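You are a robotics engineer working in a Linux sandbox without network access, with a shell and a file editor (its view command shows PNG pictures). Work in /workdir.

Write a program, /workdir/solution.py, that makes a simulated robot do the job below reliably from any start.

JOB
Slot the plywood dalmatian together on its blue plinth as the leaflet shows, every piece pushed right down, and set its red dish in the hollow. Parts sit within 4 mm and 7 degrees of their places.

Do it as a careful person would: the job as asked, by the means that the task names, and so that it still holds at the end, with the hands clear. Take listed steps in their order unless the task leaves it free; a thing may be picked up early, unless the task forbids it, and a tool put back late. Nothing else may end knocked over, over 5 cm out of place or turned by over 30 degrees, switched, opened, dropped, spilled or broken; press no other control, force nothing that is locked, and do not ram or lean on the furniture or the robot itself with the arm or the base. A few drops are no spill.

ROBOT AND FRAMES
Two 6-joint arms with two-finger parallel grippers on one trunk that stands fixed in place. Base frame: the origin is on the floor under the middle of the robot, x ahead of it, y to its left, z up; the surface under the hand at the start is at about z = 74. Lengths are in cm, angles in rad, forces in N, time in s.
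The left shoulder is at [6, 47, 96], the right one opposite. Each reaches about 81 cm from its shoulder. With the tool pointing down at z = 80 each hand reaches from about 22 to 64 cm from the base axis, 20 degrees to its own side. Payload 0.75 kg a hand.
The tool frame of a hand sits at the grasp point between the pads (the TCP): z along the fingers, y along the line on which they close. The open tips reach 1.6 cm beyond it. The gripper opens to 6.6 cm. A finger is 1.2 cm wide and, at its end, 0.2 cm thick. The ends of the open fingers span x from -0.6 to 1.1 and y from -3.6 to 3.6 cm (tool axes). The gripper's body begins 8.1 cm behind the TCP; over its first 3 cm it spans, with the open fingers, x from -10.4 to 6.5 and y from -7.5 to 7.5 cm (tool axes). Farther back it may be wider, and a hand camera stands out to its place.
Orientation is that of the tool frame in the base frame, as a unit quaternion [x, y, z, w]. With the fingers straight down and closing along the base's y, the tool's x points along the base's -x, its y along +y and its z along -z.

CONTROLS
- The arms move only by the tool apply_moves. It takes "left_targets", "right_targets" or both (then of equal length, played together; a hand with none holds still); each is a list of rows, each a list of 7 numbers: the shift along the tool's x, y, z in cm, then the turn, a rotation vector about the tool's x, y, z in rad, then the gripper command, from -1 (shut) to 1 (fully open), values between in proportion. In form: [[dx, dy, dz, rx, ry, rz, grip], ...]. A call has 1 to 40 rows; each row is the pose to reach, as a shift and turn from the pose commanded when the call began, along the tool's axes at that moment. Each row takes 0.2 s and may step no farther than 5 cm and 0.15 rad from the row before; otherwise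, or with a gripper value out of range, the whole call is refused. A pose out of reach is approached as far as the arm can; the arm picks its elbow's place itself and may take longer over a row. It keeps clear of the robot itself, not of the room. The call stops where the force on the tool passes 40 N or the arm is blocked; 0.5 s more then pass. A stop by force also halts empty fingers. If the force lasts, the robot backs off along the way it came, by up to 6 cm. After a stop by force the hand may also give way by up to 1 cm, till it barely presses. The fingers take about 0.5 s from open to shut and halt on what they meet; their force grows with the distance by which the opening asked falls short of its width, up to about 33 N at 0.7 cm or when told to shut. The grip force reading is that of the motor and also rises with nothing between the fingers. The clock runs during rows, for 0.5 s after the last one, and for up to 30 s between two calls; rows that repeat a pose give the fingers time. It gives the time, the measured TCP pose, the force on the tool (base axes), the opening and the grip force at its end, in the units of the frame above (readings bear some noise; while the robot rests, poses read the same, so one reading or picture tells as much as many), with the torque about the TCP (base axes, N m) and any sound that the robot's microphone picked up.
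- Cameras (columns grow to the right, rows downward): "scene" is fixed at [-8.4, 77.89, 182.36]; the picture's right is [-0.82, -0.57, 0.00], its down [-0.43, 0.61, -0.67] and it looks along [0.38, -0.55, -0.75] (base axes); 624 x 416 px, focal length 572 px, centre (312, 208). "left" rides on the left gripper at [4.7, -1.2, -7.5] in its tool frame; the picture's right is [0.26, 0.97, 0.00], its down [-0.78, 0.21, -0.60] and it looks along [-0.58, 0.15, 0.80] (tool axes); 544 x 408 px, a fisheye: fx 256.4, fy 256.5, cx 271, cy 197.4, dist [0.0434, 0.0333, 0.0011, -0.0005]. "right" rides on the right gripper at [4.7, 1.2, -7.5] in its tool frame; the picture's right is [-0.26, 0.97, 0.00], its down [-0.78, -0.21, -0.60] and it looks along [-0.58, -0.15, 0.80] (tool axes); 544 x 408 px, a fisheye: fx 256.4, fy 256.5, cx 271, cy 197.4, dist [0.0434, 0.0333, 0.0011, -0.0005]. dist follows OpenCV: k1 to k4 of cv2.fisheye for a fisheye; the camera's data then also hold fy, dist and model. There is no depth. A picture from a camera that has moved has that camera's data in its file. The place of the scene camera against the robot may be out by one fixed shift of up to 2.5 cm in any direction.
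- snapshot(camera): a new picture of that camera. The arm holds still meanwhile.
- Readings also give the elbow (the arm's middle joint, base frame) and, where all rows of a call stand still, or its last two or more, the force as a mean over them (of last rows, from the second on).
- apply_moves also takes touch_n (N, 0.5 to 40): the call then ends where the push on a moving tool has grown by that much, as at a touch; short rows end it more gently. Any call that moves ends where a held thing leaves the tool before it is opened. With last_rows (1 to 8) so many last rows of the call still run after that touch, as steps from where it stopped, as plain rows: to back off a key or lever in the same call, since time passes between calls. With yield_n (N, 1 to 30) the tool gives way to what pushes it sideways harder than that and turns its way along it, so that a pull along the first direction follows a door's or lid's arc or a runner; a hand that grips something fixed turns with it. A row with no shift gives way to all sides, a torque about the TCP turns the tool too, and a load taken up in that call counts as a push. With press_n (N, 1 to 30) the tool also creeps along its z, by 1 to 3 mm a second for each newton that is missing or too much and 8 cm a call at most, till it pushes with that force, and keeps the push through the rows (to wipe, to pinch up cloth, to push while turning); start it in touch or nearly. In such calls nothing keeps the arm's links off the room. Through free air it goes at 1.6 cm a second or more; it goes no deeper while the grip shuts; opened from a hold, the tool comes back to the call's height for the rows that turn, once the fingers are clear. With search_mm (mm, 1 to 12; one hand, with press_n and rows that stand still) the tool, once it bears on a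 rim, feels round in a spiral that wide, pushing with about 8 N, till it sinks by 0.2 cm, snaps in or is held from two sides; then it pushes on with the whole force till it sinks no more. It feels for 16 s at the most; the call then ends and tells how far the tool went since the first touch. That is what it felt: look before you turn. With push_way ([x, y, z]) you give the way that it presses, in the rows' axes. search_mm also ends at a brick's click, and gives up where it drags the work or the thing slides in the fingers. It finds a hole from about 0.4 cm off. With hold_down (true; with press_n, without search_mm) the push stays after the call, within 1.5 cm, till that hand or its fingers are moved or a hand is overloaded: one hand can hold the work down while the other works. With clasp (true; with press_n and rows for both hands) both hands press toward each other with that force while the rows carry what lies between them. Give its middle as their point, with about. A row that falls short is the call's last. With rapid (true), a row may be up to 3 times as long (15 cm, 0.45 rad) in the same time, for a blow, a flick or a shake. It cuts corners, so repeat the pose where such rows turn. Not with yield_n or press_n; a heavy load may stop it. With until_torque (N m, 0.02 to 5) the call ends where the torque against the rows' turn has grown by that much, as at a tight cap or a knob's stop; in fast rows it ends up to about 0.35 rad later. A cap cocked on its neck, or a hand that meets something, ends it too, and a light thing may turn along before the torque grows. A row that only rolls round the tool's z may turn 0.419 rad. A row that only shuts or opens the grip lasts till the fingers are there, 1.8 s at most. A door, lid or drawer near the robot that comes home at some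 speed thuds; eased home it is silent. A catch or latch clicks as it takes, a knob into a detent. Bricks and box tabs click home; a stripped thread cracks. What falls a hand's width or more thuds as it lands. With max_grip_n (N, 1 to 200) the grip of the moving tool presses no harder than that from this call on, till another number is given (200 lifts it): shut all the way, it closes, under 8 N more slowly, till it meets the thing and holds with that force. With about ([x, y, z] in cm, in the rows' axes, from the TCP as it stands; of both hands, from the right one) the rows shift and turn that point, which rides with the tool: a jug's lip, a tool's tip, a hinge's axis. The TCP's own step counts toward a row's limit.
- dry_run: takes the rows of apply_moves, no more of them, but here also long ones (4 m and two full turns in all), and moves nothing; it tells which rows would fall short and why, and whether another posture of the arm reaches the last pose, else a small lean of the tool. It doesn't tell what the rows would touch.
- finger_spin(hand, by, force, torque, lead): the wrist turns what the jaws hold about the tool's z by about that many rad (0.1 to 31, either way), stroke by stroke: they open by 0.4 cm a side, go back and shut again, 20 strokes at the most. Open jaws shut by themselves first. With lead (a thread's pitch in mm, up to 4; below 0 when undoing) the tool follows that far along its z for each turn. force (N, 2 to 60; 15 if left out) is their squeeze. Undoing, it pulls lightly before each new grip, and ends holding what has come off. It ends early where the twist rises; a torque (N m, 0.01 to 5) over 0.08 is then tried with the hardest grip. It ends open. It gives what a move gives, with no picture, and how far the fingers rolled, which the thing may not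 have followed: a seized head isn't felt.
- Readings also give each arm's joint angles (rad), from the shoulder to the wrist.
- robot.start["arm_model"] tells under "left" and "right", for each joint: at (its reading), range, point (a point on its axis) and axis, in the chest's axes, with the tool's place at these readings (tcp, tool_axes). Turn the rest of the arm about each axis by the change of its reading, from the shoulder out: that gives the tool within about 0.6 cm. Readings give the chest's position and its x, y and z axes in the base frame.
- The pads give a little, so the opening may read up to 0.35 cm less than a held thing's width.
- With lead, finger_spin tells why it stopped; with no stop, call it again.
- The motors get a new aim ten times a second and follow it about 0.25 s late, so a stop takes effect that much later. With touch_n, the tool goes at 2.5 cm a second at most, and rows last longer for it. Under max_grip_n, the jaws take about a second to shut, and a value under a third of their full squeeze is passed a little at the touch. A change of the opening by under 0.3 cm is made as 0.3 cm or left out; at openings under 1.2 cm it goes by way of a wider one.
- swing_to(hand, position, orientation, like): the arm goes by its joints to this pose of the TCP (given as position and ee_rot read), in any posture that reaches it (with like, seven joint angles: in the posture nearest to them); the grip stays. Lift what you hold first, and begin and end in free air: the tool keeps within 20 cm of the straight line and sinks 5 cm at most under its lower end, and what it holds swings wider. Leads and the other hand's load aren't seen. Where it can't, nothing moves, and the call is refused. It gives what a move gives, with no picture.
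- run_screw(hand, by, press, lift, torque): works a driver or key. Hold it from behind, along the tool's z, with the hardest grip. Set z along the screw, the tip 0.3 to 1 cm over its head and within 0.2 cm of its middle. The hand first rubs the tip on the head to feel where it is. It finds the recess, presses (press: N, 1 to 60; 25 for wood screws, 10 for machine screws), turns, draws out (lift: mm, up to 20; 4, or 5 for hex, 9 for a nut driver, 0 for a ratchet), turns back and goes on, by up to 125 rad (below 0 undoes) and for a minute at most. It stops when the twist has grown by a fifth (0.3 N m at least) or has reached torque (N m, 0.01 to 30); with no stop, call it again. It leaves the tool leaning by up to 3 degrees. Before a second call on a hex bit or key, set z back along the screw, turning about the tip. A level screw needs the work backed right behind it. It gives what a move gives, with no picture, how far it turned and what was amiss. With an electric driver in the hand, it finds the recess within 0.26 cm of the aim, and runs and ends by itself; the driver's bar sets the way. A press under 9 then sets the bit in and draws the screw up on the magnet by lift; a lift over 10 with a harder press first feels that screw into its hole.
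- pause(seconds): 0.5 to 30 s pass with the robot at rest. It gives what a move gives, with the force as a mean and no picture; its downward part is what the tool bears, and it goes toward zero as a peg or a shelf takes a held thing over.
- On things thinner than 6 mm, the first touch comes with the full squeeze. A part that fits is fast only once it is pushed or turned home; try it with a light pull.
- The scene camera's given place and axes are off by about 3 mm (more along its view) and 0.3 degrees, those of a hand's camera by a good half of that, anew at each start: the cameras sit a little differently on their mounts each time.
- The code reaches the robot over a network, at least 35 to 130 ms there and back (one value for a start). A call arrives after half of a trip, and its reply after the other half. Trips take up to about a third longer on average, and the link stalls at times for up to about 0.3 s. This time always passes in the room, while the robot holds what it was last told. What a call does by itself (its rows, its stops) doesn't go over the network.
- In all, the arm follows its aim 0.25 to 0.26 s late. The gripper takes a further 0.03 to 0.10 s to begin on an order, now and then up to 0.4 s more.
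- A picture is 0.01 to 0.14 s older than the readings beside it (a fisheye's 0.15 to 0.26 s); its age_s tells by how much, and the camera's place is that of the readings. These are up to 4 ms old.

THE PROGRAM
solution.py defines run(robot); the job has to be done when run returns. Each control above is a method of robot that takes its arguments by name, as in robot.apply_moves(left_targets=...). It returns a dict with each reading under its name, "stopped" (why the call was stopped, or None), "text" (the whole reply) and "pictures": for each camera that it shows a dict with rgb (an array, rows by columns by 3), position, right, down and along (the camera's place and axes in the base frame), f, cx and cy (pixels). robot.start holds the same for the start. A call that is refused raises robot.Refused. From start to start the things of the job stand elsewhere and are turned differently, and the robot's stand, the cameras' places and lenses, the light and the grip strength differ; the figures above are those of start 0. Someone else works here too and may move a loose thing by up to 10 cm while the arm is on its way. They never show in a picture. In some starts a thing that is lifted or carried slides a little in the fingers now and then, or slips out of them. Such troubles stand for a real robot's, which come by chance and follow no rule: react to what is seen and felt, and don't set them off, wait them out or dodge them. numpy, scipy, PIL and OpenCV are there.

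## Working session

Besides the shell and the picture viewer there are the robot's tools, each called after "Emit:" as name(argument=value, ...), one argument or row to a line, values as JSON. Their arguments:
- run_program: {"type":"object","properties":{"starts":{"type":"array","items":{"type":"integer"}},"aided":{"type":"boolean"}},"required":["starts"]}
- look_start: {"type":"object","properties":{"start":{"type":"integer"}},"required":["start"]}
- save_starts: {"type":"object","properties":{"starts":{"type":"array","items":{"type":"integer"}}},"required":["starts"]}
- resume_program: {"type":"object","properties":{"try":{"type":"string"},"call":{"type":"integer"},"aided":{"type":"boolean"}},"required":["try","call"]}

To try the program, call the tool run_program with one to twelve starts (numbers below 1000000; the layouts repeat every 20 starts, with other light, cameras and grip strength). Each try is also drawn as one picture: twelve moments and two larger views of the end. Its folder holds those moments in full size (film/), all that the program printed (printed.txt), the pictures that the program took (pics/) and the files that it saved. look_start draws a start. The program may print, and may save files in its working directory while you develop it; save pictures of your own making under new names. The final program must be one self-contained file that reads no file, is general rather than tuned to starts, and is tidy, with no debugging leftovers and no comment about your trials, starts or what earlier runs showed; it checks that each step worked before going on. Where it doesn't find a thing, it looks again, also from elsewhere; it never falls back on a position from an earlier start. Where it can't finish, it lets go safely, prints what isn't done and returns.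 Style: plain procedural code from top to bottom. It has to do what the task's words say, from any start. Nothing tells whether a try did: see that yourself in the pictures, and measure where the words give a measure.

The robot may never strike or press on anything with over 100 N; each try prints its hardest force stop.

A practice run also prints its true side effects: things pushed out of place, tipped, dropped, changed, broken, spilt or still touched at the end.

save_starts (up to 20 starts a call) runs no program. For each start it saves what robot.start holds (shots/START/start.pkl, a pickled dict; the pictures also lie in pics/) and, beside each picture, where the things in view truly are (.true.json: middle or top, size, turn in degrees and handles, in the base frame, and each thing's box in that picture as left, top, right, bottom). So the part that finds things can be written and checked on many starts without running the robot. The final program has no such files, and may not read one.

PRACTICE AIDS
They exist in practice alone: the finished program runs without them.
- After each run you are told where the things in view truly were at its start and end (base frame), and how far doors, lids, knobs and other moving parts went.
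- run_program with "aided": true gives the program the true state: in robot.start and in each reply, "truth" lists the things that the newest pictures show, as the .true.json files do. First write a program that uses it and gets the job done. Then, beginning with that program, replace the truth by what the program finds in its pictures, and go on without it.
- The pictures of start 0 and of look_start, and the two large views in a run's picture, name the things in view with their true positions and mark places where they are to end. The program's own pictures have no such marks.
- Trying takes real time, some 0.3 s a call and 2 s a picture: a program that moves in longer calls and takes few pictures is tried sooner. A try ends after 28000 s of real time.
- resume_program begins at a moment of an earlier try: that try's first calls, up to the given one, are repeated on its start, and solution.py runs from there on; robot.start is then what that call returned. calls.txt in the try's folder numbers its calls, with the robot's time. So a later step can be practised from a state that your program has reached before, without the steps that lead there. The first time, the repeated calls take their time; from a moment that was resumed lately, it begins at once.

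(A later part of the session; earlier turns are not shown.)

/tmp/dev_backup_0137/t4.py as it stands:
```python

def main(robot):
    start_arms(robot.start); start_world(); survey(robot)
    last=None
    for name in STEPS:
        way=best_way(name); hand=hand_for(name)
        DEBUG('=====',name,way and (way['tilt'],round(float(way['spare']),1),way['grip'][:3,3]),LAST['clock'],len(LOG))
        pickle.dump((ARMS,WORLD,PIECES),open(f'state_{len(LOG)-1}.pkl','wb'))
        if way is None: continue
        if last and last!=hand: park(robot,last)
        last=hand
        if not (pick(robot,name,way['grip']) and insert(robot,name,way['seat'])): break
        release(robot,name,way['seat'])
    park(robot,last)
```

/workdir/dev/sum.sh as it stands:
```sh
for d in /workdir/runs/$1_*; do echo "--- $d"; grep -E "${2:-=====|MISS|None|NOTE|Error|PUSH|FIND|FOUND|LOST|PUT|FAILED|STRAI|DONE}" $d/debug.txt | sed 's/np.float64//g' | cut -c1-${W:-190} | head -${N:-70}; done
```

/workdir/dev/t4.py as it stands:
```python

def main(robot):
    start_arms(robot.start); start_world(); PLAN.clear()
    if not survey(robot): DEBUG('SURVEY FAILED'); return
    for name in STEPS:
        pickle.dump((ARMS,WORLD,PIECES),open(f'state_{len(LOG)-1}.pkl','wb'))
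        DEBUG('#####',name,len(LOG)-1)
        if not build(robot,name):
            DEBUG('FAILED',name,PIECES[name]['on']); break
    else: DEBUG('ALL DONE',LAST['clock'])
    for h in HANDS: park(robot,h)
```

Emit:
run_program(
  starts=[5,15,11],
  aided=true,
)

```text
start 5: the program ran to its end; ended at 170 s after 64 calls; force stops 0; side effects: none; picture: runs/018_start5/film.png
truly, at the start (base frame, cm): blue dog plinth middle [43.3, 2.6, 75.4], turned 10.0 degrees; hind legs middle [51.8, 43.7, 80.7], turned -90.0 degrees; front legs middle [51.8, 35.5, 80.7], turned -90.0 degrees; rump middle [51.8, 28.3, 77.9], turned -90.0 degrees; large rib middle [44.3, 43.6, 78.2], turned -90.0 degrees; small rib middle [44.3, 35.7, 77.4], turned -90.0 degrees; large rib middle [44.3, 28.4, 78.2], turned -90.0 degrees; black ears middle [36.8, 43.7, 77.3], turned -90.0 degrees; large rib middle [36.8, 35.4, 78.2], turned -90.0 degrees; small rib middle [36.8, 28.3, 77.4], turned -90.0 degrees; backbone middle [52.5, -26.8, 78.4], turned -93.0 degrees; dog head middle [45.3, -20.2, 78.5], turned -93.0 degrees; dog tail middle [44.9, -28.6, 78.5], turned -93.0 degrees; red collar middle [44.6, -34.8, 77.7], turned -93.0 degrees; plywood bone middle [37.8, -19.8, 76.7], turned -93.0 degrees; toy dog dish middle [38.2, -31.0, 76.4], turned -93.0 degrees
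truly, at the end (base frame, cm): blue dog plinth middle [38.4, 0.9, 75.4], turned 17.0 degrees; hind legs middle [51.8, 43.7, 80.7], turned -90.0 degrees; front legs middle [51.8, 35.5, 80.7], turned -90.0 degrees; rump middle [51.8, 28.3, 77.9], turned -90.0 degrees; large rib middle [44.3, 43.6, 78.2], turned -90.0 degrees; small rib middle [44.3, 35.7, 77.4], turned -90.0 degrees; large rib middle [44.3, 28.4, 78.2], turned -90.0 degrees; black ears middle [36.8, 43.7, 77.3], turned -90.0 degrees; large rib middle [36.8, 35.4, 78.2], turned -90.0 degrees; small rib middle [36.8, 28.3, 77.4], turned -90.0 degrees; backbone middle [52.5, -26.8, 78.4], turned -93.0 degrees; dog head middle [45.3, -20.2, 78.5], turned -93.0 degrees; dog tail middle [44.9, -28.6, 78.5], turned -93.0 degrees; red collar middle [44.6, -34.8, 77.7], turned -93.0 degrees; plywood bone middle [37.8, -19.8, 76.7], turned -93.0 degrees; toy dog dish middle [28.7, -5.5, 77.4], turned -134.0 degrees

start 15: the program ran to its end; ended at 280 s after 136 calls; force stops 1, the hardest at 40 N; side effects: none; picture: runs/018_start15/film.png
truly, at the start (base frame, cm): blue dog plinth middle [41.7, 16.5, 75.4], turned -92.0 degrees; hind legs middle [46.8, 53.7, 80.7], turned -90.0 degrees; front legs middle [46.8, 45.5, 80.7], turned -90.0 degrees; rump middle [46.8, 38.3, 77.9], turned -90.0 degrees; large rib middle [39.3, 53.6, 78.2], turned -90.0 degrees; small rib middle [39.3, 45.7, 77.4], turned -90.0 degrees; large rib middle [39.3, 38.4, 78.2], turned -90.0 degrees; black ears middle [31.8, 53.7, 77.3], turned -90.0 degrees; large rib middle [31.8, 45.4, 78.2], turned -90.0 degrees; small rib middle [31.8, 38.3, 77.4], turned -90.0 degrees; backbone middle [47.3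, -14.1, 78.4], turned -82.0 degrees; dog head middle [39.0, -9.1, 78.5], turned -82.0 degrees; dog tail middle [40.2, -17.4, 78.5], turned -82.0 degrees; red collar middle [41.2, -23.6, 77.7], turned -82.0 degrees; plywood bone middle [31.6, -10.2, 76.7], turned -82.0 degrees; toy dog dish middle [34.1, -21.1, 76.4], turned -82.0 degrees
truly, at the end (base frame, cm): blue dog plinth middle [32.9, 2.9, 75.4], turned 12.0 degrees; hind legs middle [46.8, 53.7, 80.7], turned -90.0 degrees; front legs middle [46.8, 45.5, 80.7], turned -90.0 degrees; rump middle [46.8, 38.3, 77.9], turned -90.0 degrees; large rib middle [39.3, 53.6, 78.2], turned -90.0 degrees; small rib middle [39.3, 45.7, 77.4], turned -90.0 degrees; large rib middle [39.3, 38.4, 78.2], turned -90.0 degrees; black ears middle [31.8, 53.7, 77.3], turned -90.0 degrees; large rib middle [31.8, 45.4, 78.2], turned -90.0 degrees; small rib middle [31.8, 38.3, 77.4], turned -90.0 degrees; backbone middle [47.3, -14.2, 78.4], turned -81.0 degrees; dog head middle [39.0, -9.1, 78.5], turned -81.0 degrees; dog tail middle [40.3, -17.5, 78.5], turned -81.0 degrees; red collar middle [41.2, -23.6, 77.7], turned -81.0 degrees; plywood bone middle [31.6, -10.2, 76.7], turned -81.0 degrees; toy dog dish middle [22.8, -2.6, 77.8], turned -81.0 degrees

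start 11: the program ran to its end; ended at 380 s after 183 calls; force stops 2, the hardest at 40 N; side effects: none; picture: runs/018_start11/film.png
truly, at the start (base frame, cm): blue dog plinth middle [45.7, 14.6, 75.4], turned -134.0 degrees; hind legs middle [51.8, 53.7, 80.7], turned -90.0 degrees; front legs middle [51.8, 45.5, 80.7], turned -90.0 degrees; rump middle [51.8, 38.3, 77.9], turned -90.0 degrees; large rib middle [44.3, 53.7, 78.2], turned -90.0 degrees; small rib middle [44.3, 45.7, 77.4], turned -90.0 degrees; large rib middle [44.3, 38.5, 78.2], turned -90.0 degrees; black ears middle [36.8, 53.7, 77.3], turned -90.0 degrees; large rib middle [36.8, 45.5, 78.2], turned -90.0 degrees; small rib middle [36.8, 38.3, 77.4], turned -90.0 degrees; backbone middle [52.3, -15.6, 78.4], turned -89.0 degrees; dog head middle [44.7, -9.6, 78.5], turned -89.0 degrees; dog tail middle [44.8, -18.0, 78.5], turned -89.0 degrees; red collar middle [44.9, -24.2, 77.7], turned -89.0 degrees; plywood bone middle [37.2, -9.7, 76.7], turned -89.0 degrees; toy dog dish middle [38.2, -20.8, 76.4], turned -89.0 degrees
truly, at the end (base frame, cm): blue dog plinth middle [37.4, 2.9, 75.4], turned -179.0 degrees; hind legs middle [51.8, 53.7, 80.7], turned -90.0 degrees; front legs middle [51.8, 45.5, 80.7], turned -90.0 degrees; rump middle [51.8, 38.3, 77.9], turned -90.0 degrees; large rib middle [44.3, 53.7, 78.2], turned -90.0 degrees; small rib middle [44.3, 45.7, 77.4], turned -90.0 degrees; large rib middle [44.3, 38.5, 78.2], turned -90.0 degrees; black ears middle [36.8, 53.7, 77.3], turned -90.0 degrees; large rib middle [36.8, 45.5, 78.2], turned -90.0 degrees; small rib middle [36.8, 38.3, 77.4], turned -90.0 degrees; backbone middle [52.3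, -15.7, 78.4], turned -89.0 degrees; plywood bone middle [37.1, -9.8, 76.7], turned -89.0 degrees; toy dog dish middle [48.5, 6.4, 77.4], turned 133.0 degrees; rib holder middle [43.5, 46.5, 75.2], turned -90.0 degrees; backbone holder middle [44.0, -15.9, 75.2], turned -89.0 degrees
```

```bash
cd /workdir && ls runs | tail -8 && sh dev/sum.sh 018 | head -80; for d in runs/018_start*; do echo == $d; tail -15 $d/debug.txt; tail -20 $d/printed.txt; done
```

```text
015_start25
016_start11
016_start15
016_start5
017_start5
018_start11
018_start15
018_start5
--- /workdir/runs/018_start11
FIND plinth [ 37.36   5.86 185.57]
FOUND #43 [ 45.46  14.01 224.93]
PUSH 43 left ((-15, 4.8, 180), 20, (12.0)) [26] [ 45.56  14.28 226.03] [ 11.75  -0.05 -40.46] [ 0.26  0.12 -1.11] [2.33]
PUSH 53 left ((-15, 0, 180), 0, (1.5)) [4] [ 45.39  14.11 224.94] [ 1.5 -0.   0. ] [ 1.45 -0.08  0.28] [2.02]
FIND plinth [ 41.62   8.9  208.34]
FOUND #68 [ 42.5    9.81 213.93]
PUSH 68 left ((-15, 4.8, 180), 20, (9.0)) [23] [ 44.35  13.07 225.2 ] [  8.86   0.75 -30.35] [  3.62   0.98 -11.27] [0.18]
PUSH 79 left ((-15, 4.8, 180), 20, (6.0)) [20] [ 42.55   9.87 213.92] [  5.88   1.02 -20.23] [ 1.84  0.56 -5.53] [0.6]
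PUSH 92 left ((-15, 4.8, 180), 0, (4.5)) [7] [ 41.39   8.19 208.51] [ 4.49 -0.3  -7.55] [ 4.46 -0.53 -5.99] [0.87]
NOTE 101 stopped in row 2 (right hand): the force on the tool passed its limit at 40 N (the readings are from after the stop); the commanded pose is now the measured one ['stopped in row 2 (
PUSH 104 right ((13.3, 6.5, 90), 0, (3.0)) [1] [ 37.67   6.71 202.64] [ -0.36  -2.97 -13.95] [ -0.42  -3.36 -12.49] [0.85]
NOTE 110 stopped in row 2 (right hand): the force on the tool passed its limit at 40 N (the readings are from after the stop); the commanded pose is now the measured one ['stopped in row 2 (
PUSH 113 right ((13.3, 6.5, 90), 20, (1.5)) [1] [ 36.72   9.99 189.97] [ 0.42 -1.44 -7.72] [-0.15 -1.62 -6.05] [1.18]
PUSH 125 left ((-4.5, -6.5, -90), 0, (3.0)) [0] [ 36.46  11.7  184.09] [ 0.12  3.   -4.72] [-0.14  3.31 -6.09] [1.62]
PUSH 134 left ((4.5, -6.5, -90), -20, (1.5)) [0] [ 36.9    8.39 178.12] [0.47 1.42 3.38] [0.11 1.59 3.72] [1.54]
PUSH 145 left ((-4.5, -6.5, -90), -20, (1.5)) [0] [ 36.84   6.61 181.72] [ 0.53  1.4  -1.05] [ 0.11  1.86 -3.77] [1.56]
PUSH 154 left ((4.5, -6.5, -90), -20, (1.5)) [0] [ 36.84   4.72 178.08] [0.47 1.42 3.38] [-0.01  1.6   3.24] [0.78]
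===== dish (30, 8.6, array([-0.08,  0.43,  2.  ])) 302.20 155
===== front legs (25, 12.1, array([0.59, 9.69, 0.  ])) 355.10 179
FAILED front legs None
--- /workdir/runs/018_start15
PUSH 36 left ((-9, 6.5, 90), 0, (9.0)) [3] [ 41.59  16.49 267.94] [ 2.18 -8.64 28.33] [ 2.32 -7.99 30.12] [2.08]
PUSH 48 left ((13.3, -6.5, -90), -20, (4.5)) [2] [ 33.57  14.44 298.11] [ 0.65  4.42 23.17] [-0.52  4.98 21.97] [2.56]
PUSH 66 left ((-9, 6.5, 90), 0, (9.0)) [3] [ 37.74  17.31 319.93] [ 2.18 -8.64 28.33] [ 2.37 -7.85 29.75] [2.65]
PUSH 79 left ((-9, 6.5, 90), -20, (4.5)) [2] [ 34.31   9.59 349.56] [-0.9  -4.39 16.81] [-0.11 -4.9  14.66] [1.35]
NOTE 86 stopped in row 2 (left hand): the force on the tool passed its limit at 40 N (the readings are from after the stop); the commanded pose is now the measured one ['stopped in row 2 (le
PUSH 89 left ((-9, 6.5, 90), -20, (1.5)) [8] [ 33.2    4.72 364.17] [-0.44 -1.43  5.6 ] [ 0.18 -1.8   5.04] [0.56]
PUSH 101 left ((15, 4.8, 0), -20, (1.5)) [7] [ 33.77   2.7  368.73] [-1.43  0.45  5.06] [-0.89  0.22  2.87] [0.16]
===== dish (20, 15.5, array([0.02, 0.14, 2.05])) 197.20 102
placed #126 None None None
FIND plinth [ 33.     2.88 371.83]
FOUND #129 [ 32.95   2.84 371.83]
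placed #133 None None None
FIND plinth [ 32.99   2.85 371.82]
FOUND #135 [ 32.93   2.82 371.69]
FAILED dish None
--- /workdir/runs/018_start5
PUSH 36 left ((15, 4.8, 0), 0, (6.0)) [26] [43.45  2.26  9.19] [-5.97 -0.53 10.07] [-5.12 -0.87  7.32] [1.81]
===== dish (20, 17.5, array([0.02, 0.14, 2.05])) 97.70 37
===== front legs (25, 13.0, array([-0.59,  9.69,  0.  ])) 144.00 60
FAILED front legs None
== runs/018_start11
  held #166 [104/112 s0 d[0.03 0.02 0.07 0.59 0.42 0.49]] 1 0.92 [ 0.02  0.01 -0.01  0.18 -0.02  0.04]
  dog #166 [74/83 s11 d[0.02 0.03 0.03 0.51 0.29 0.22]] [] [[-0.3   0.    1.36]] []
  held #168 [104/112 s0 d[0.03 0.02 0.07 0.58 0.42 0.49]] 1 0.92 [ 0.    0.   -0.    0.06 -0.1   0.06]
  dog #168 [70/84 s7 d[0.02 0.03 0.04 0.42 0.28 0.22]] [] [[-0.15  0.1   0.69]] []
settled 0.90 [[0.03 0.04 0.68]] 171
down 0.45 [[-0.05 -0.15  0.85]] [3.9, 3.4, 0.5]
down -0.05 [[ 0.01 -0.09 -0.04]] [4.1, 3.6, 0.5]
down 0.00 [[ 0.02 -0.07  0.08]] [-4.4, -5.8, 1.1]
press [[-0.14 -0.34  0.13]] [-0.7, 0.3, 4.0]
relaxed [[-0.1  -0.01  0.02]] [7.0, 9.9, -1.9]
placed #178 [220/240 s5 d[0.05 0.08 0.06 0.54 0.75 1.8 ]] 0.95 [-0.03  0.02 -0.05  0.64  0.43  0.  ]
##### front legs 178
===== front legs (25, 12.1, array([0.59, 9.69, 0.  ])) 355.10 179
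rack #182 [703/976 s29 d[0.07 0.05 0.04 0.25 0.44 0.58]] 0.14
FAILED front legs None
== runs/018_start15
  dog #114 [92/113 s0 d[0.03 0.02 0.06 0.24 0.4  0.25]] [] [[ 0.23 -0.26  0.83]] []
settled 0.90 [[ 0.08 -0.05  0.85]] 118
down 0.45 [[ 0.09 -0.06  0.52]] [-1.6, -2.7, 3.6]
down 0.00 [[-0.03  0.05  0.3 ]] [-0.8, -2.8, 4.7]
down -0.60 [[-0.12  0.09 -0.01]] [-2.2, -6.3, 10.6]
press [[-0.11  0.09 -0.02]] [-4.3, -6.5, 10.9]
relaxed [[0.07 0.01 0.11]] [-2.6, -2.2, -0.8]
placed #126 None None None
FIND plinth [ 33.     2.88 371.83]
FOUND #129 [ 32.95   2.84 371.83]
placed #131 [209/321 s1 d[0.04 0.06 0.08 1.41 1.83 1.92]] 0.52 [ 0.01  0.03  0.03  0.09 -0.22  0.03]
placed #133 None None None
FIND plinth [ 32.99   2.85 371.82]
FOUND #135 [ 32.93   2.82 371.69]
FAILED dish None
== runs/018_start5
  held #47 [87/108 s0 d[0.04 0.02 0.07 0.56 0.55 0.49]] 1 0.80 [ 0.03  0.   -0.03  1.18 -0.11 -0.02]
  dog #47 [180/220 s12 d[0.02 0.03 0.05 0.13 0.15 0.06]] [] [[-0.06 -0.32  2.  ]] []
  held #49 [87/108 s0 d[0.03 0.02 0.07 0.56 0.51 0.49]] 1 0.80 [-0.01  0.02  0.    0.16 -0.05  0.02]
  dog #49 [144/181 s10 d[0.01 0.03 0.04 0.13 0.14 0.06]] [] [[-0.02 -0.15  0.86]] []
settled 0.90 [[-0.02 -0.06  0.84]] 51
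down 0.45 [[-0.04  0.    0.57]] [-1.8, -1.0, 4.9]
down 0.00 [[-0.18  0.05  0.26]] [-3.8, -3.6, 7.4]
down -0.64 [[-0.11  0.02 -0.21]] [-5.8, -7.9, 11.1]
press [[-0.12  0.01 -0.21]] [-5.9, -8.9, 10.5]
relaxed [[-0.12  0.01 -0.21]] [-2.8, -2.8, -0.8]
placed #59 [315/392 s5 d[0.03 0.05 0.05 0.49 0.51 1.75]] 0.88 [ 0.05 -0.11 -0.05  1.05 -0.53  0.01]
##### front legs 59
===== front legs (25, 13.0, array([-0.59,  9.69,  0.  ])) 144.00 60
rack #63 [547/826 s1 d[0.08 0.05 0.04 0.25 0.44 0.66]] 0.13
FAILED front legs None
```

```bash
cd /workdir && wc -l dev/p*.py dev/t4.py dev/tlog.py && cat dev/p8_build.py
```

```text
   11 dev/p0_head.py
  360 dev/p1_vision.py
   76 dev/p2_arm.py
  165 dev/p3_parts.py
   99 dev/p4_motion.py
  253 dev/p5_world.py
  201 dev/p6_plan.py
  195 dev/p7_push.py
  413 dev/p8_build.py
   11 dev/t4.py
   41 dev/tlog.py
 1825 total


# ---------------------------------------------------------------- looking

SLOT_PLAY = np.r_[0.1, 0.05, 0.05, np.radians([1.0, 0.5, 0.7])]
SEAT_PLAY = np.r_[0.04, 0.04, 0.04, np.radians([0.8, 1.5, 0.6])]
UNSEATED = np.r_[0.12, 0.4, 0.12, np.radians([1.5, 3, 2])]

# Places from which the left hand overlooks the table, with its swing and tilt; the right hand mirrors them.
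VIEWPOINTS = [((38, 32, 104), 0, -10), ((30, 14, 103), -30, 10), ((36, 4, 100), -50, 15), ((40, 14, 102), 10, -5),
              ((30, 36, 108), 10, 10), ((28, 22, 110), -10, 10), ((44, 30, 108), -30, -5), ((30, 8, 108), -20, 0)]


def other_hand(hand):
    return 'right' if hand == 'left' else 'left'


def park(robot, hand):
    T = leaning((24, -38 * SENSE[hand], 104), 180, 0)
    if np.linalg.norm(gap(T, tool_now(hand))[:3]) > 5:
        travel(robot, hand, T)


def take_turn(robot, hand):
    """Gives this hand the table to itself."""
    park(robot, other_hand(hand))
    WORLD['hand'] = hand


def look_round(robot, hand, viewpoints):
    """Views from one place after another, with the hand and its load above everything on the table."""
    take_turn(robot, hand)
    side, top = -SENSE[hand], cloud_now()[:, 2].max()
    for (x, y, z), swing, tilt in viewpoints:
        T = leaning((x, side * y, z), 180 + side * swing, tilt)
        load = [cloud_of([(name, T @ PIECES[name]['pose'])])[:-1, 2].min() for name in pieces_on(hand)]
        travel(robot, hand, within_reach(hand, raised(T, max(0, top + 3 - min(load + [z - 2])))))
        yield take_view(robot, hand)


def sight(view, board):
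    return bool(board in WORLD['known'] and register(view, board)) or detect(view, board)


def find(robot, hand, board):
    """Searches for a board that isn't where it was expected. Tells whether it was found."""
    DEBUG('FIND', board, WORLD['x'][BLOCK[board]] * (1, 1, 57.3))
    loosen(board, 0.5, 2)
    for looker in (hand, other_hand(hand)) if board == 'plinth' else (hand,):
        for view in look_round(robot, looker, VIEWPOINTS[board == 'plinth':]):
            if sight(view, board):
                DEBUG('FOUND', view, WORLD['x'][BLOCK[board]] * (1, 1, 57.3))
                return True
    return False


def survey(robot):
    """Finds the plinth, the racks and the table's ends. Tells whether all were found."""
    views = []
    for viewpoints in (VIEWPOINTS[:4], VIEWPOINTS[4:], VIEWPOINTS):
        for hand in HANDS:
            for view in look_round(robot, hand, viewpoints):
                views.append(view)
                for board in (hand + ' rack', 'plinth'):
                    sight(view, board)
        if len(WORLD['known']) == len(BOARDS):
            find_table_ends(views)
            DEBUG('survey', WORLD['x'][24:].reshape(3, 3) * (1, 1, 57.3), WORLD['front'], WORLD['back'])
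            return True
    return False


def see_held(view, name):
    """Fits the held piece to the view and keeps its pose in the hand. Tells whether it was found."""
    hand = view['hand']
    names = things(hands=[hand])
    k, tool, best = names.index(name), tool_now(hand), (0.5, None)
    for slip in (1, 3, 8):
        sigma = np.r_[0.1 * slip, 0.1, 0.1 * slip, np.radians([2 if name == 'dish' else 0.5, 1.5 * slip, 0.5])]
        result = fit(view, camera_now(hand), np.zeros(6), bodies_of(names), [k],
                     [(tool @ pose((0.4, 0, 0.8)), [k], sigma)], search=slip > 1)
        best = max(best, (share_found(result, [k], 12) - 0.01 * slip, result), key=lambda item: item[0])
        if best[0] > 0.72:
            break
    DEBUG('  held', view, best[1] or result, slip, best[0], best[1] and gap(PIECES[name]['pose'], inv(tool) @ best[1]['bodies'][k][1]))
    if best[1] is not None:
        PIECES[name]['pose'] = inv(tool) @ best[1]['bodies'][k][1]
    return best[1] is not None


def off_seat(name, T):
    """Shift and turn of a piece at T from its seat, in its own axes at its joints."""
    joint = pose(joint_points(name).mean(0))
    return gap(PIECES[name]['seat'] @ joint, T @ joint)


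def see_dog(view, doubtful=()):
    """Fits the plinth and the pieces on it, each within its play, and keeps how they stand. Gives the fit or None."""
    slack = {name: UNSEATED if name in doubtful else SEAT_PLAY for name in pieces_on('plinth')}
    result = register(view, 'plinth', slack)
    for name in slack if result else ():
        if result['found'][name] > 0.6:
            joint = pose(joint_points(name).mean(0))
            off = off_seat(name, result['poses'][name]) * (1 if name in doubtful else (0.8, 0.5, 0.8, 0.8, 1, 0.6))
            PIECES[name]['pose'] = PIECES[name]['seat'] @ joint @ nudge(off) @ inv(joint)
    return result


# ---------------------------------------------------------------- pushing the plinth

def plinth_place():
    return WORLD['x'][BLOCK['plinth']].copy()


def shove(robot, hand, poses):
    """Drives the fingertips through these poses. Tells whether they got to the last."""
    for T in poses + poses[-1:] * 2:
        if T is poses[-1] and np.linalg.norm(apply(T, FINGERTIP) - apply(tool_now(hand), FINGERTIP)) < 0.3:
            return True
        if not drive(robot, hand, joints_to(hand, T)) or wound_up(hand) > 5.5:
            return False
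        DEBUG('   shove', apply(tool_now(hand), FINGERTIP) - apply(T, FINGERTIP), wound_up(hand), FORCE(hand))
    return True


def push(robot, hand, stroke, stance):
    """Makes one push with the shut fingertips and sees where the plinth went. Tells whether it was seen."""
    take_turn(robot, hand)
    planned, ARMS[hand]['grip'] = plinth_place(), 0
    travel(robot, hand, stroke_path(planned, stroke, stance)[0])
    if not see_dog(take_view(robot, hand)):
        if not find(robot, hand, 'plinth'):
            return False
        if np.abs((plinth_place() - planned) * (1, 1, 15)).max() > 1.5:
            return True
        take_turn(robot, hand)
        travel(robot, hand, stroke_path(plinth_place(), stroke, stance)[0])
    before = plinth_place()
    above, start, *along, back, clear = stroke_path(before, stroke, stance)
    if go(robot, hand, start, 1.0):
        settle(robot, hand, start, [FINGERTIP], 0.3, 3)
    if np.linalg.norm(apply(start, FINGERTIP) - apply(tool_now(hand), FINGERTIP)) < 0.9:
        shove(robot, hand, along)
        done = np.argmin([np.linalg.norm(gap(T, tool_now(hand))[:3]) for T in along]) / (len(along) - 1) * stroke[2]
        loosen('plinth', 0.2 + 0.06 * done, 1 + 0.6 * done, shifted(before, slide_of(*stroke[:2], done)))
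    off = pose(back[:3, 3] - along[-1][:3, 3]) @ tool_now(hand)
    follow(robot, hand, [joints_to(hand, T) for T in (tool_now(hand), off, raised(off, 3))], free=False)
    travel(robot, hand, within_reach(hand, raised(off, 12)))
    seen = sight(take_view(robot, hand), 'plinth') or find(robot, hand, 'plinth')
    moved = np.linalg.norm((plinth_place() - before)[:2]) > 0.3 * stroke[2]
    PLAN['barred'] = [] if moved else PLAN['barred'] + [(hand, stroke[0])]
    DEBUG('PUSH', len(LOG) - 1, hand, stroke, [k for k, s in enumerate(STANCES) if s is stance], before * (1, 1, 57.3), slide_of(*stroke) * (1, 1, 57.3), np.r_[turn('z', -57.3 * before[2])[:2, :2] @ (plinth_place() - before)[:2], 57.3 * (plinth_place() - before)[2]], leeway(plinth_place()[None]))
    return seen


def arrange(robot, name):
    """Pushes the plinth to where this piece and the later ones can be set. Gives the way to set it, or None."""
    names, fresh = list(STEPS)[list(STEPS).index(name):], False
    for _ in range(25):
        if name not in PLAN.get('before', ()) or np.abs(PLAN['racks'] - WORLD['x'][RACK_BLOCKS]).max() > 1.5:
            plan_pushes(names)
            fresh = True
        chosen = next_push(name, WORLD['hand'])
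        if not fresh and (chosen or best_way(name) is None):
            PLAN.clear()
        elif chosen is None:
            break
        elif not push(robot, *chosen):
            return None
    return best_way(name)


# ---------------------------------------------------------------- taking and setting a piece

AIMS = np.array([(0, 0), (0, 0), (0, 0), (1, 1), (-1, -1), (1, -1), (-1, 1), (0, 0), (2, 0), (-2, 0), (0, 2), (0, -2)]) * 0.11


def holding(name):
    return ARMS[hand_for(name)]['opening'] > (3 if name == 'dish' else 0.15)


def clearing(name):
    """An opening that lets go of the piece without touching its neighbours."""
    return 5.8 if name == 'dish' else 1.4 if 'rib' in name else 2.0


def grasp(robot, name, at):
    """Comes down on the piece, which stands at this pose, and shuts the fingers on it."""
    hand, grip = hand_for(name), PIECES[name]['grip']
    T = at @ grip @ pose((0, -ARMS[hand]['midplane'], 0))
    go(robot, hand, T, 1.0)
    settle(robot, hand, T, [FINGERTIP], 0.15)
    DEBUG('at grip', gap(T, tool_now(hand)))
    set_grip(robot, hand, 0, max_grip_n=15 if name == 'dish' else 200)
    held = inv(tool_now(hand)) @ at
    if name != 'dish':
        held[1, 3] -= apply(held, apply(grip, FINGERTIP))[1] - ARMS[hand]['midplane']
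    loosen(PIECES[name]['on'], 0.2, 0.6)
    PIECES[name].update(on=hand, pose=held)


def pick(robot, name):
    """Takes the piece out of its rack."""
    hand, rack, grip = hand_for(name), PIECES[name]['on'], PIECES[name]['grip']
    take_turn(robot, hand)
    ARMS[hand]['grip'] = FULL_OPENING if name == 'dish' else 2.4
    travel(robot, hand, raised(pose_of(name) @ grip, lift_clear(name, grip)))
    view = take_view(robot, hand)
    result = register(view, rack, {name: SLOT_PLAY})
    DEBUG('rack', view, result, result and result['found'][name])
    if result is None:
        find(robot, hand, rack)
        return
    if result['found'][name] < 0.4:
        PIECES[name]['on'] = None
        return
    PIECES[name]['pose'] = result['poses'][name]
    grasp(robot, name, pose_of(name))
    go(robot, hand, raised(tool_now(hand), 2.5), 0.6, free=False)
    DEBUG('opening', ARMS[hand]['opening'])
    if holding(name) and see_held(take_view(robot, hand), name) and name != 'dish':
        ARMS[hand]['midplane'] = apply(PIECES[name]['pose'], apply(grip, FINGERTIP))[1]


def tool_for(name, board, goal, height=0.0):
    """The tool's pose that has the held piece this high above the goal, a pose on the board."""
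    return raised(board_pose(board) @ goal @ inv(PIECES[name]['pose']), height)


def off_goal(name, board, goal):
    """How far each of the piece's joints is from the goal, in the board's axes."""
    return apply(inv(board_pose(board)) @ pose_of(name), joint_points(name)) - apply(goal, joint_points(name))


def held_points(name):
    return apply(PIECES[name]['pose'], joint_points(name))


def aim(robot, name, board, seat):
    """Looks at the held piece and at what it slots into. Gives its seat as that now stands, or None."""
    hand, receivers = hand_for(name), STEPS[name][2] if board == 'plinth' else ()
    if not holding(name):
        return None
    view = take_view(robot, hand)
    see_held(view, name)
    result = see_dog(view) if board == 'plinth' else register(view, board)
    if result is None:
        DEBUG('  dog None', view)
        return None
    shifts = [apply(result['poses'][other] @ inv(PIECES[other]['seat']), point) - point
              for other, point in zip(receivers, apply(seat, joint_points(name)))]
    DEBUG('  dog', view, result, np.array(shifts).ravel()[:, None].T, off_goal(name, board, seat).ravel()[:, None].T, [round(float(result['found'][o]),2) for o in receivers])
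    return pose(np.mean(shifts, 0) * (1, 1, 0)) @ seat if shifts else seat


def lower(robot, name, board, goal, top, bottom):
    """Lowers the held piece step by step. Gives the height at which it caught on something, or None."""
    hand, reached = hand_for(name), top
    for height in np.linspace(top, bottom, int(np.ceil((top - bottom) / 0.85)) + 1)[1:]:
        for attempt in range(3):
            before = reached
            target = min(height, reached - 0.9) if attempt else height
            glide(robot, hand, tool_for(name, board, goal, target), held_points(name), free=False)
            if name == 'backbone':
                see_held(take_view(robot, hand), name)
            reached = off_goal(name, board, goal)[:, 2].max()
            DEBUG('down', target, off_goal(name, board, goal).ravel()[:, None].T, FORCE(hand))
            if reached < height + 0.25 or (attempt and reached > before - 0.2):
                break
        if reached > height + 0.25 or not holding(name):
            return reached
    return None


def feed(robot, name, board, seat):
    """Feeds the held piece into its slot, past one rim after the other. Tells whether it went in."""
    hand, rims = hand_for(name), JOINTS[kind_of(name)][1] if board == 'plinth' else [0.3 if name == 'dish' else 1.2]
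    travel(robot, hand, tool_for(name, board, seat, rims[0] + 1.2))
    goal = aim(robot, name, board, seat)
    height, misses = rims[0] + 0.35, 0
    if goal is None or np.abs(off_goal(name, board, goal)[:, :2]).max() > 2.5:
        return False
    glide(robot, hand, tool_for(name, board, goal, height), held_points(name))
    while height > 0:
        goal = aim(robot, name, board, seat)
        if goal is None or misses == len(AIMS):
            return False
        goal = pose(np.r_[AIMS[misses], 0]) @ goal
        settle(robot, hand, tool_for(name, board, goal, height), held_points(name), 0.09, 5, hop=0.7)
        DEBUG('settled', height, off_goal(name, board, goal).ravel()[:, None].T, len(LOG))
        below = max([rim + 0.3 for rim in rims if rim + 0.7 < height] + [0])
        caught = lower(robot, name, board, goal, height, below)
        if caught is None or caught < max(rims[-1] - 0.65, 0.3):
            height = below if caught is None else 0
        else:
            DEBUG('MISS', caught)
            misses, height = misses + 1, caught + 0.35
            glide(robot, hand, tool_for(name, board, goal, height), held_points(name), hop=0.7, free=False)
    return True


def press_home(robot, name, board, seat):
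    """Pushes the held piece right down, eases off and lets go of it."""
    hand, points, grip = hand_for(name), held_points(name), inv(PIECES[name]['pose'])
    glide(robot, hand, tool_for(name, board, seat, -0.6), points, free=False)
    DEBUG('press', off_goal(name, board, seat).ravel()[:, None].T, FORCE(hand))
    eased = tool_for(name, board, seat, off_goal(name, board, seat)[:, 2].max() + 0.12)
    glide(robot, hand, eased, points, free=False)
    settle(robot, hand, eased, points, 0.1, 4, free=False)
    DEBUG('relaxed', off_goal(name, board, seat).ravel()[:, None].T, FORCE(hand))
    set_grip(robot, hand, clearing(name))
    PIECES[name].update(on=board, pose=seat)
    go(robot, hand, raised(tool_now(hand), lift_clear(name, grip) + 1), 0.7, free=False)


def within_arm(name):
    """Whether the hand, holding the piece as it does, reaches its seat."""
    heights = (0, JOINTS[kind_of(name)][1][0] + 1.2)
    return min(spare_reach(hand_for(name), tool_for(name, 'plinth', PIECES[name]['seat'], h)) for h in heights) > 0


def put_back(robot, name):
    """Returns the held piece to its rack."""
    hand = hand_for(name)
    rack = hand + ' rack'
    DEBUG('PUT BACK', name)
    take_turn(robot, hand)
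    for _ in range(2):
        if feed(robot, name, rack, racked(rack, name)):
            press_home(robot, name, rack, racked(rack, name))
            return
        if not (holding(name) and find(robot, hand, rack)):
            return


def set_piece(robot, name):
    """Slots the held piece in, or else puts it back."""
    hand, seat = hand_for(name), PIECES[name]['seat']
    for _ in range(3):
        if not (holding(name) and within_arm(name)):
            break
        take_turn(robot, hand)
        if feed(robot, name, 'plinth', seat):
            press_home(robot, name, 'plinth', seat)
            return
        if not (holding(name) and find(robot, hand, 'plinth')):
            break
    if holding(name):
        put_back(robot, name)
    if PIECES[name]['on'] == hand and not holding(name):
        DEBUG('LOST', name, len(LOG), tool_now(hand)[:3, 3])
        PIECES[name]['on'] = None


def misfit(name):
    """How far a piece stands off its seat, as a share of what is allowed."""
    off = off_seat(name, PIECES[name]['pose'])
    return max(np.linalg.norm(off[:3]) / 0.4, np.linalg.norm(off[3:5 if name == 'dish' else 6]) / np.radians(7))


def check(robot, name):
    """Looks at a piece on the plinth from above its grip. Tells whether it stands there."""
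    hand, grip = hand_for(name), PIECES[name]['grip']
    take_turn(robot, hand)
    for height in (1, 4, 1):
        T = within_reach(hand, raised(board_pose('plinth') @ PIECES[name]['seat'] @ grip, lift_clear(name, grip) + height))
        if np.linalg.norm(gap(T, tool_now(hand))[:3]) > 1.5:
            travel(robot, hand, T)
        view = take_view(robot, hand)
        result = see_dog(view, [name])
        DEBUG('placed', view, result, result and result['found'][name], result and off_seat(name, result['poses'][name]))
        if result and result['found'][name] > 0.6:
            return True
        if result is None:
            find(robot, hand, 'plinth')
            take_turn(robot, hand)
    return False


def straighten(robot, name):
    """Takes hold of a piece on the plinth again, squarely, and pushes it right down."""
    hand, seat = hand_for(name), PIECES[name]['seat']
    DEBUG('STRAIGHTEN', name)
    off = off_goal(name, 'plinth', seat).mean(0)
    set_grip(robot, hand, clearing(name))
    grasp(robot, name, board_pose('plinth') @ pose(off) @ seat)
    press_home(robot, name, 'plinth', seat)


def build(robot, name):
    """Does one step of the leaflet. Tells whether the piece stands in its seat."""
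    piece, touches = PIECES[name], 0
    for _ in range(14):
        if piece['on'] in RACKS:
            way = arrange(robot, name)
            DEBUG('=====', name, way and (way['tilt'], round(float(way['reach']), 1), way['grip'][:3, 3]), LAST['clock'], len(LOG))
            if way is None:
                return False
            piece.update(grip=way['grip'], seat=way['seat'])
            pick(robot, name)
        elif piece['on'] in HANDS:
            set_piece(robot, name)
        elif piece['on'] == 'plinth':
            if not check(robot, name):
                piece['on'] = None
            elif misfit(name) < 0.6 + 0.1 * touches:
                return True
            else:
                straighten(robot, name)
                touches += 1
        else:
            return False
    return False
```

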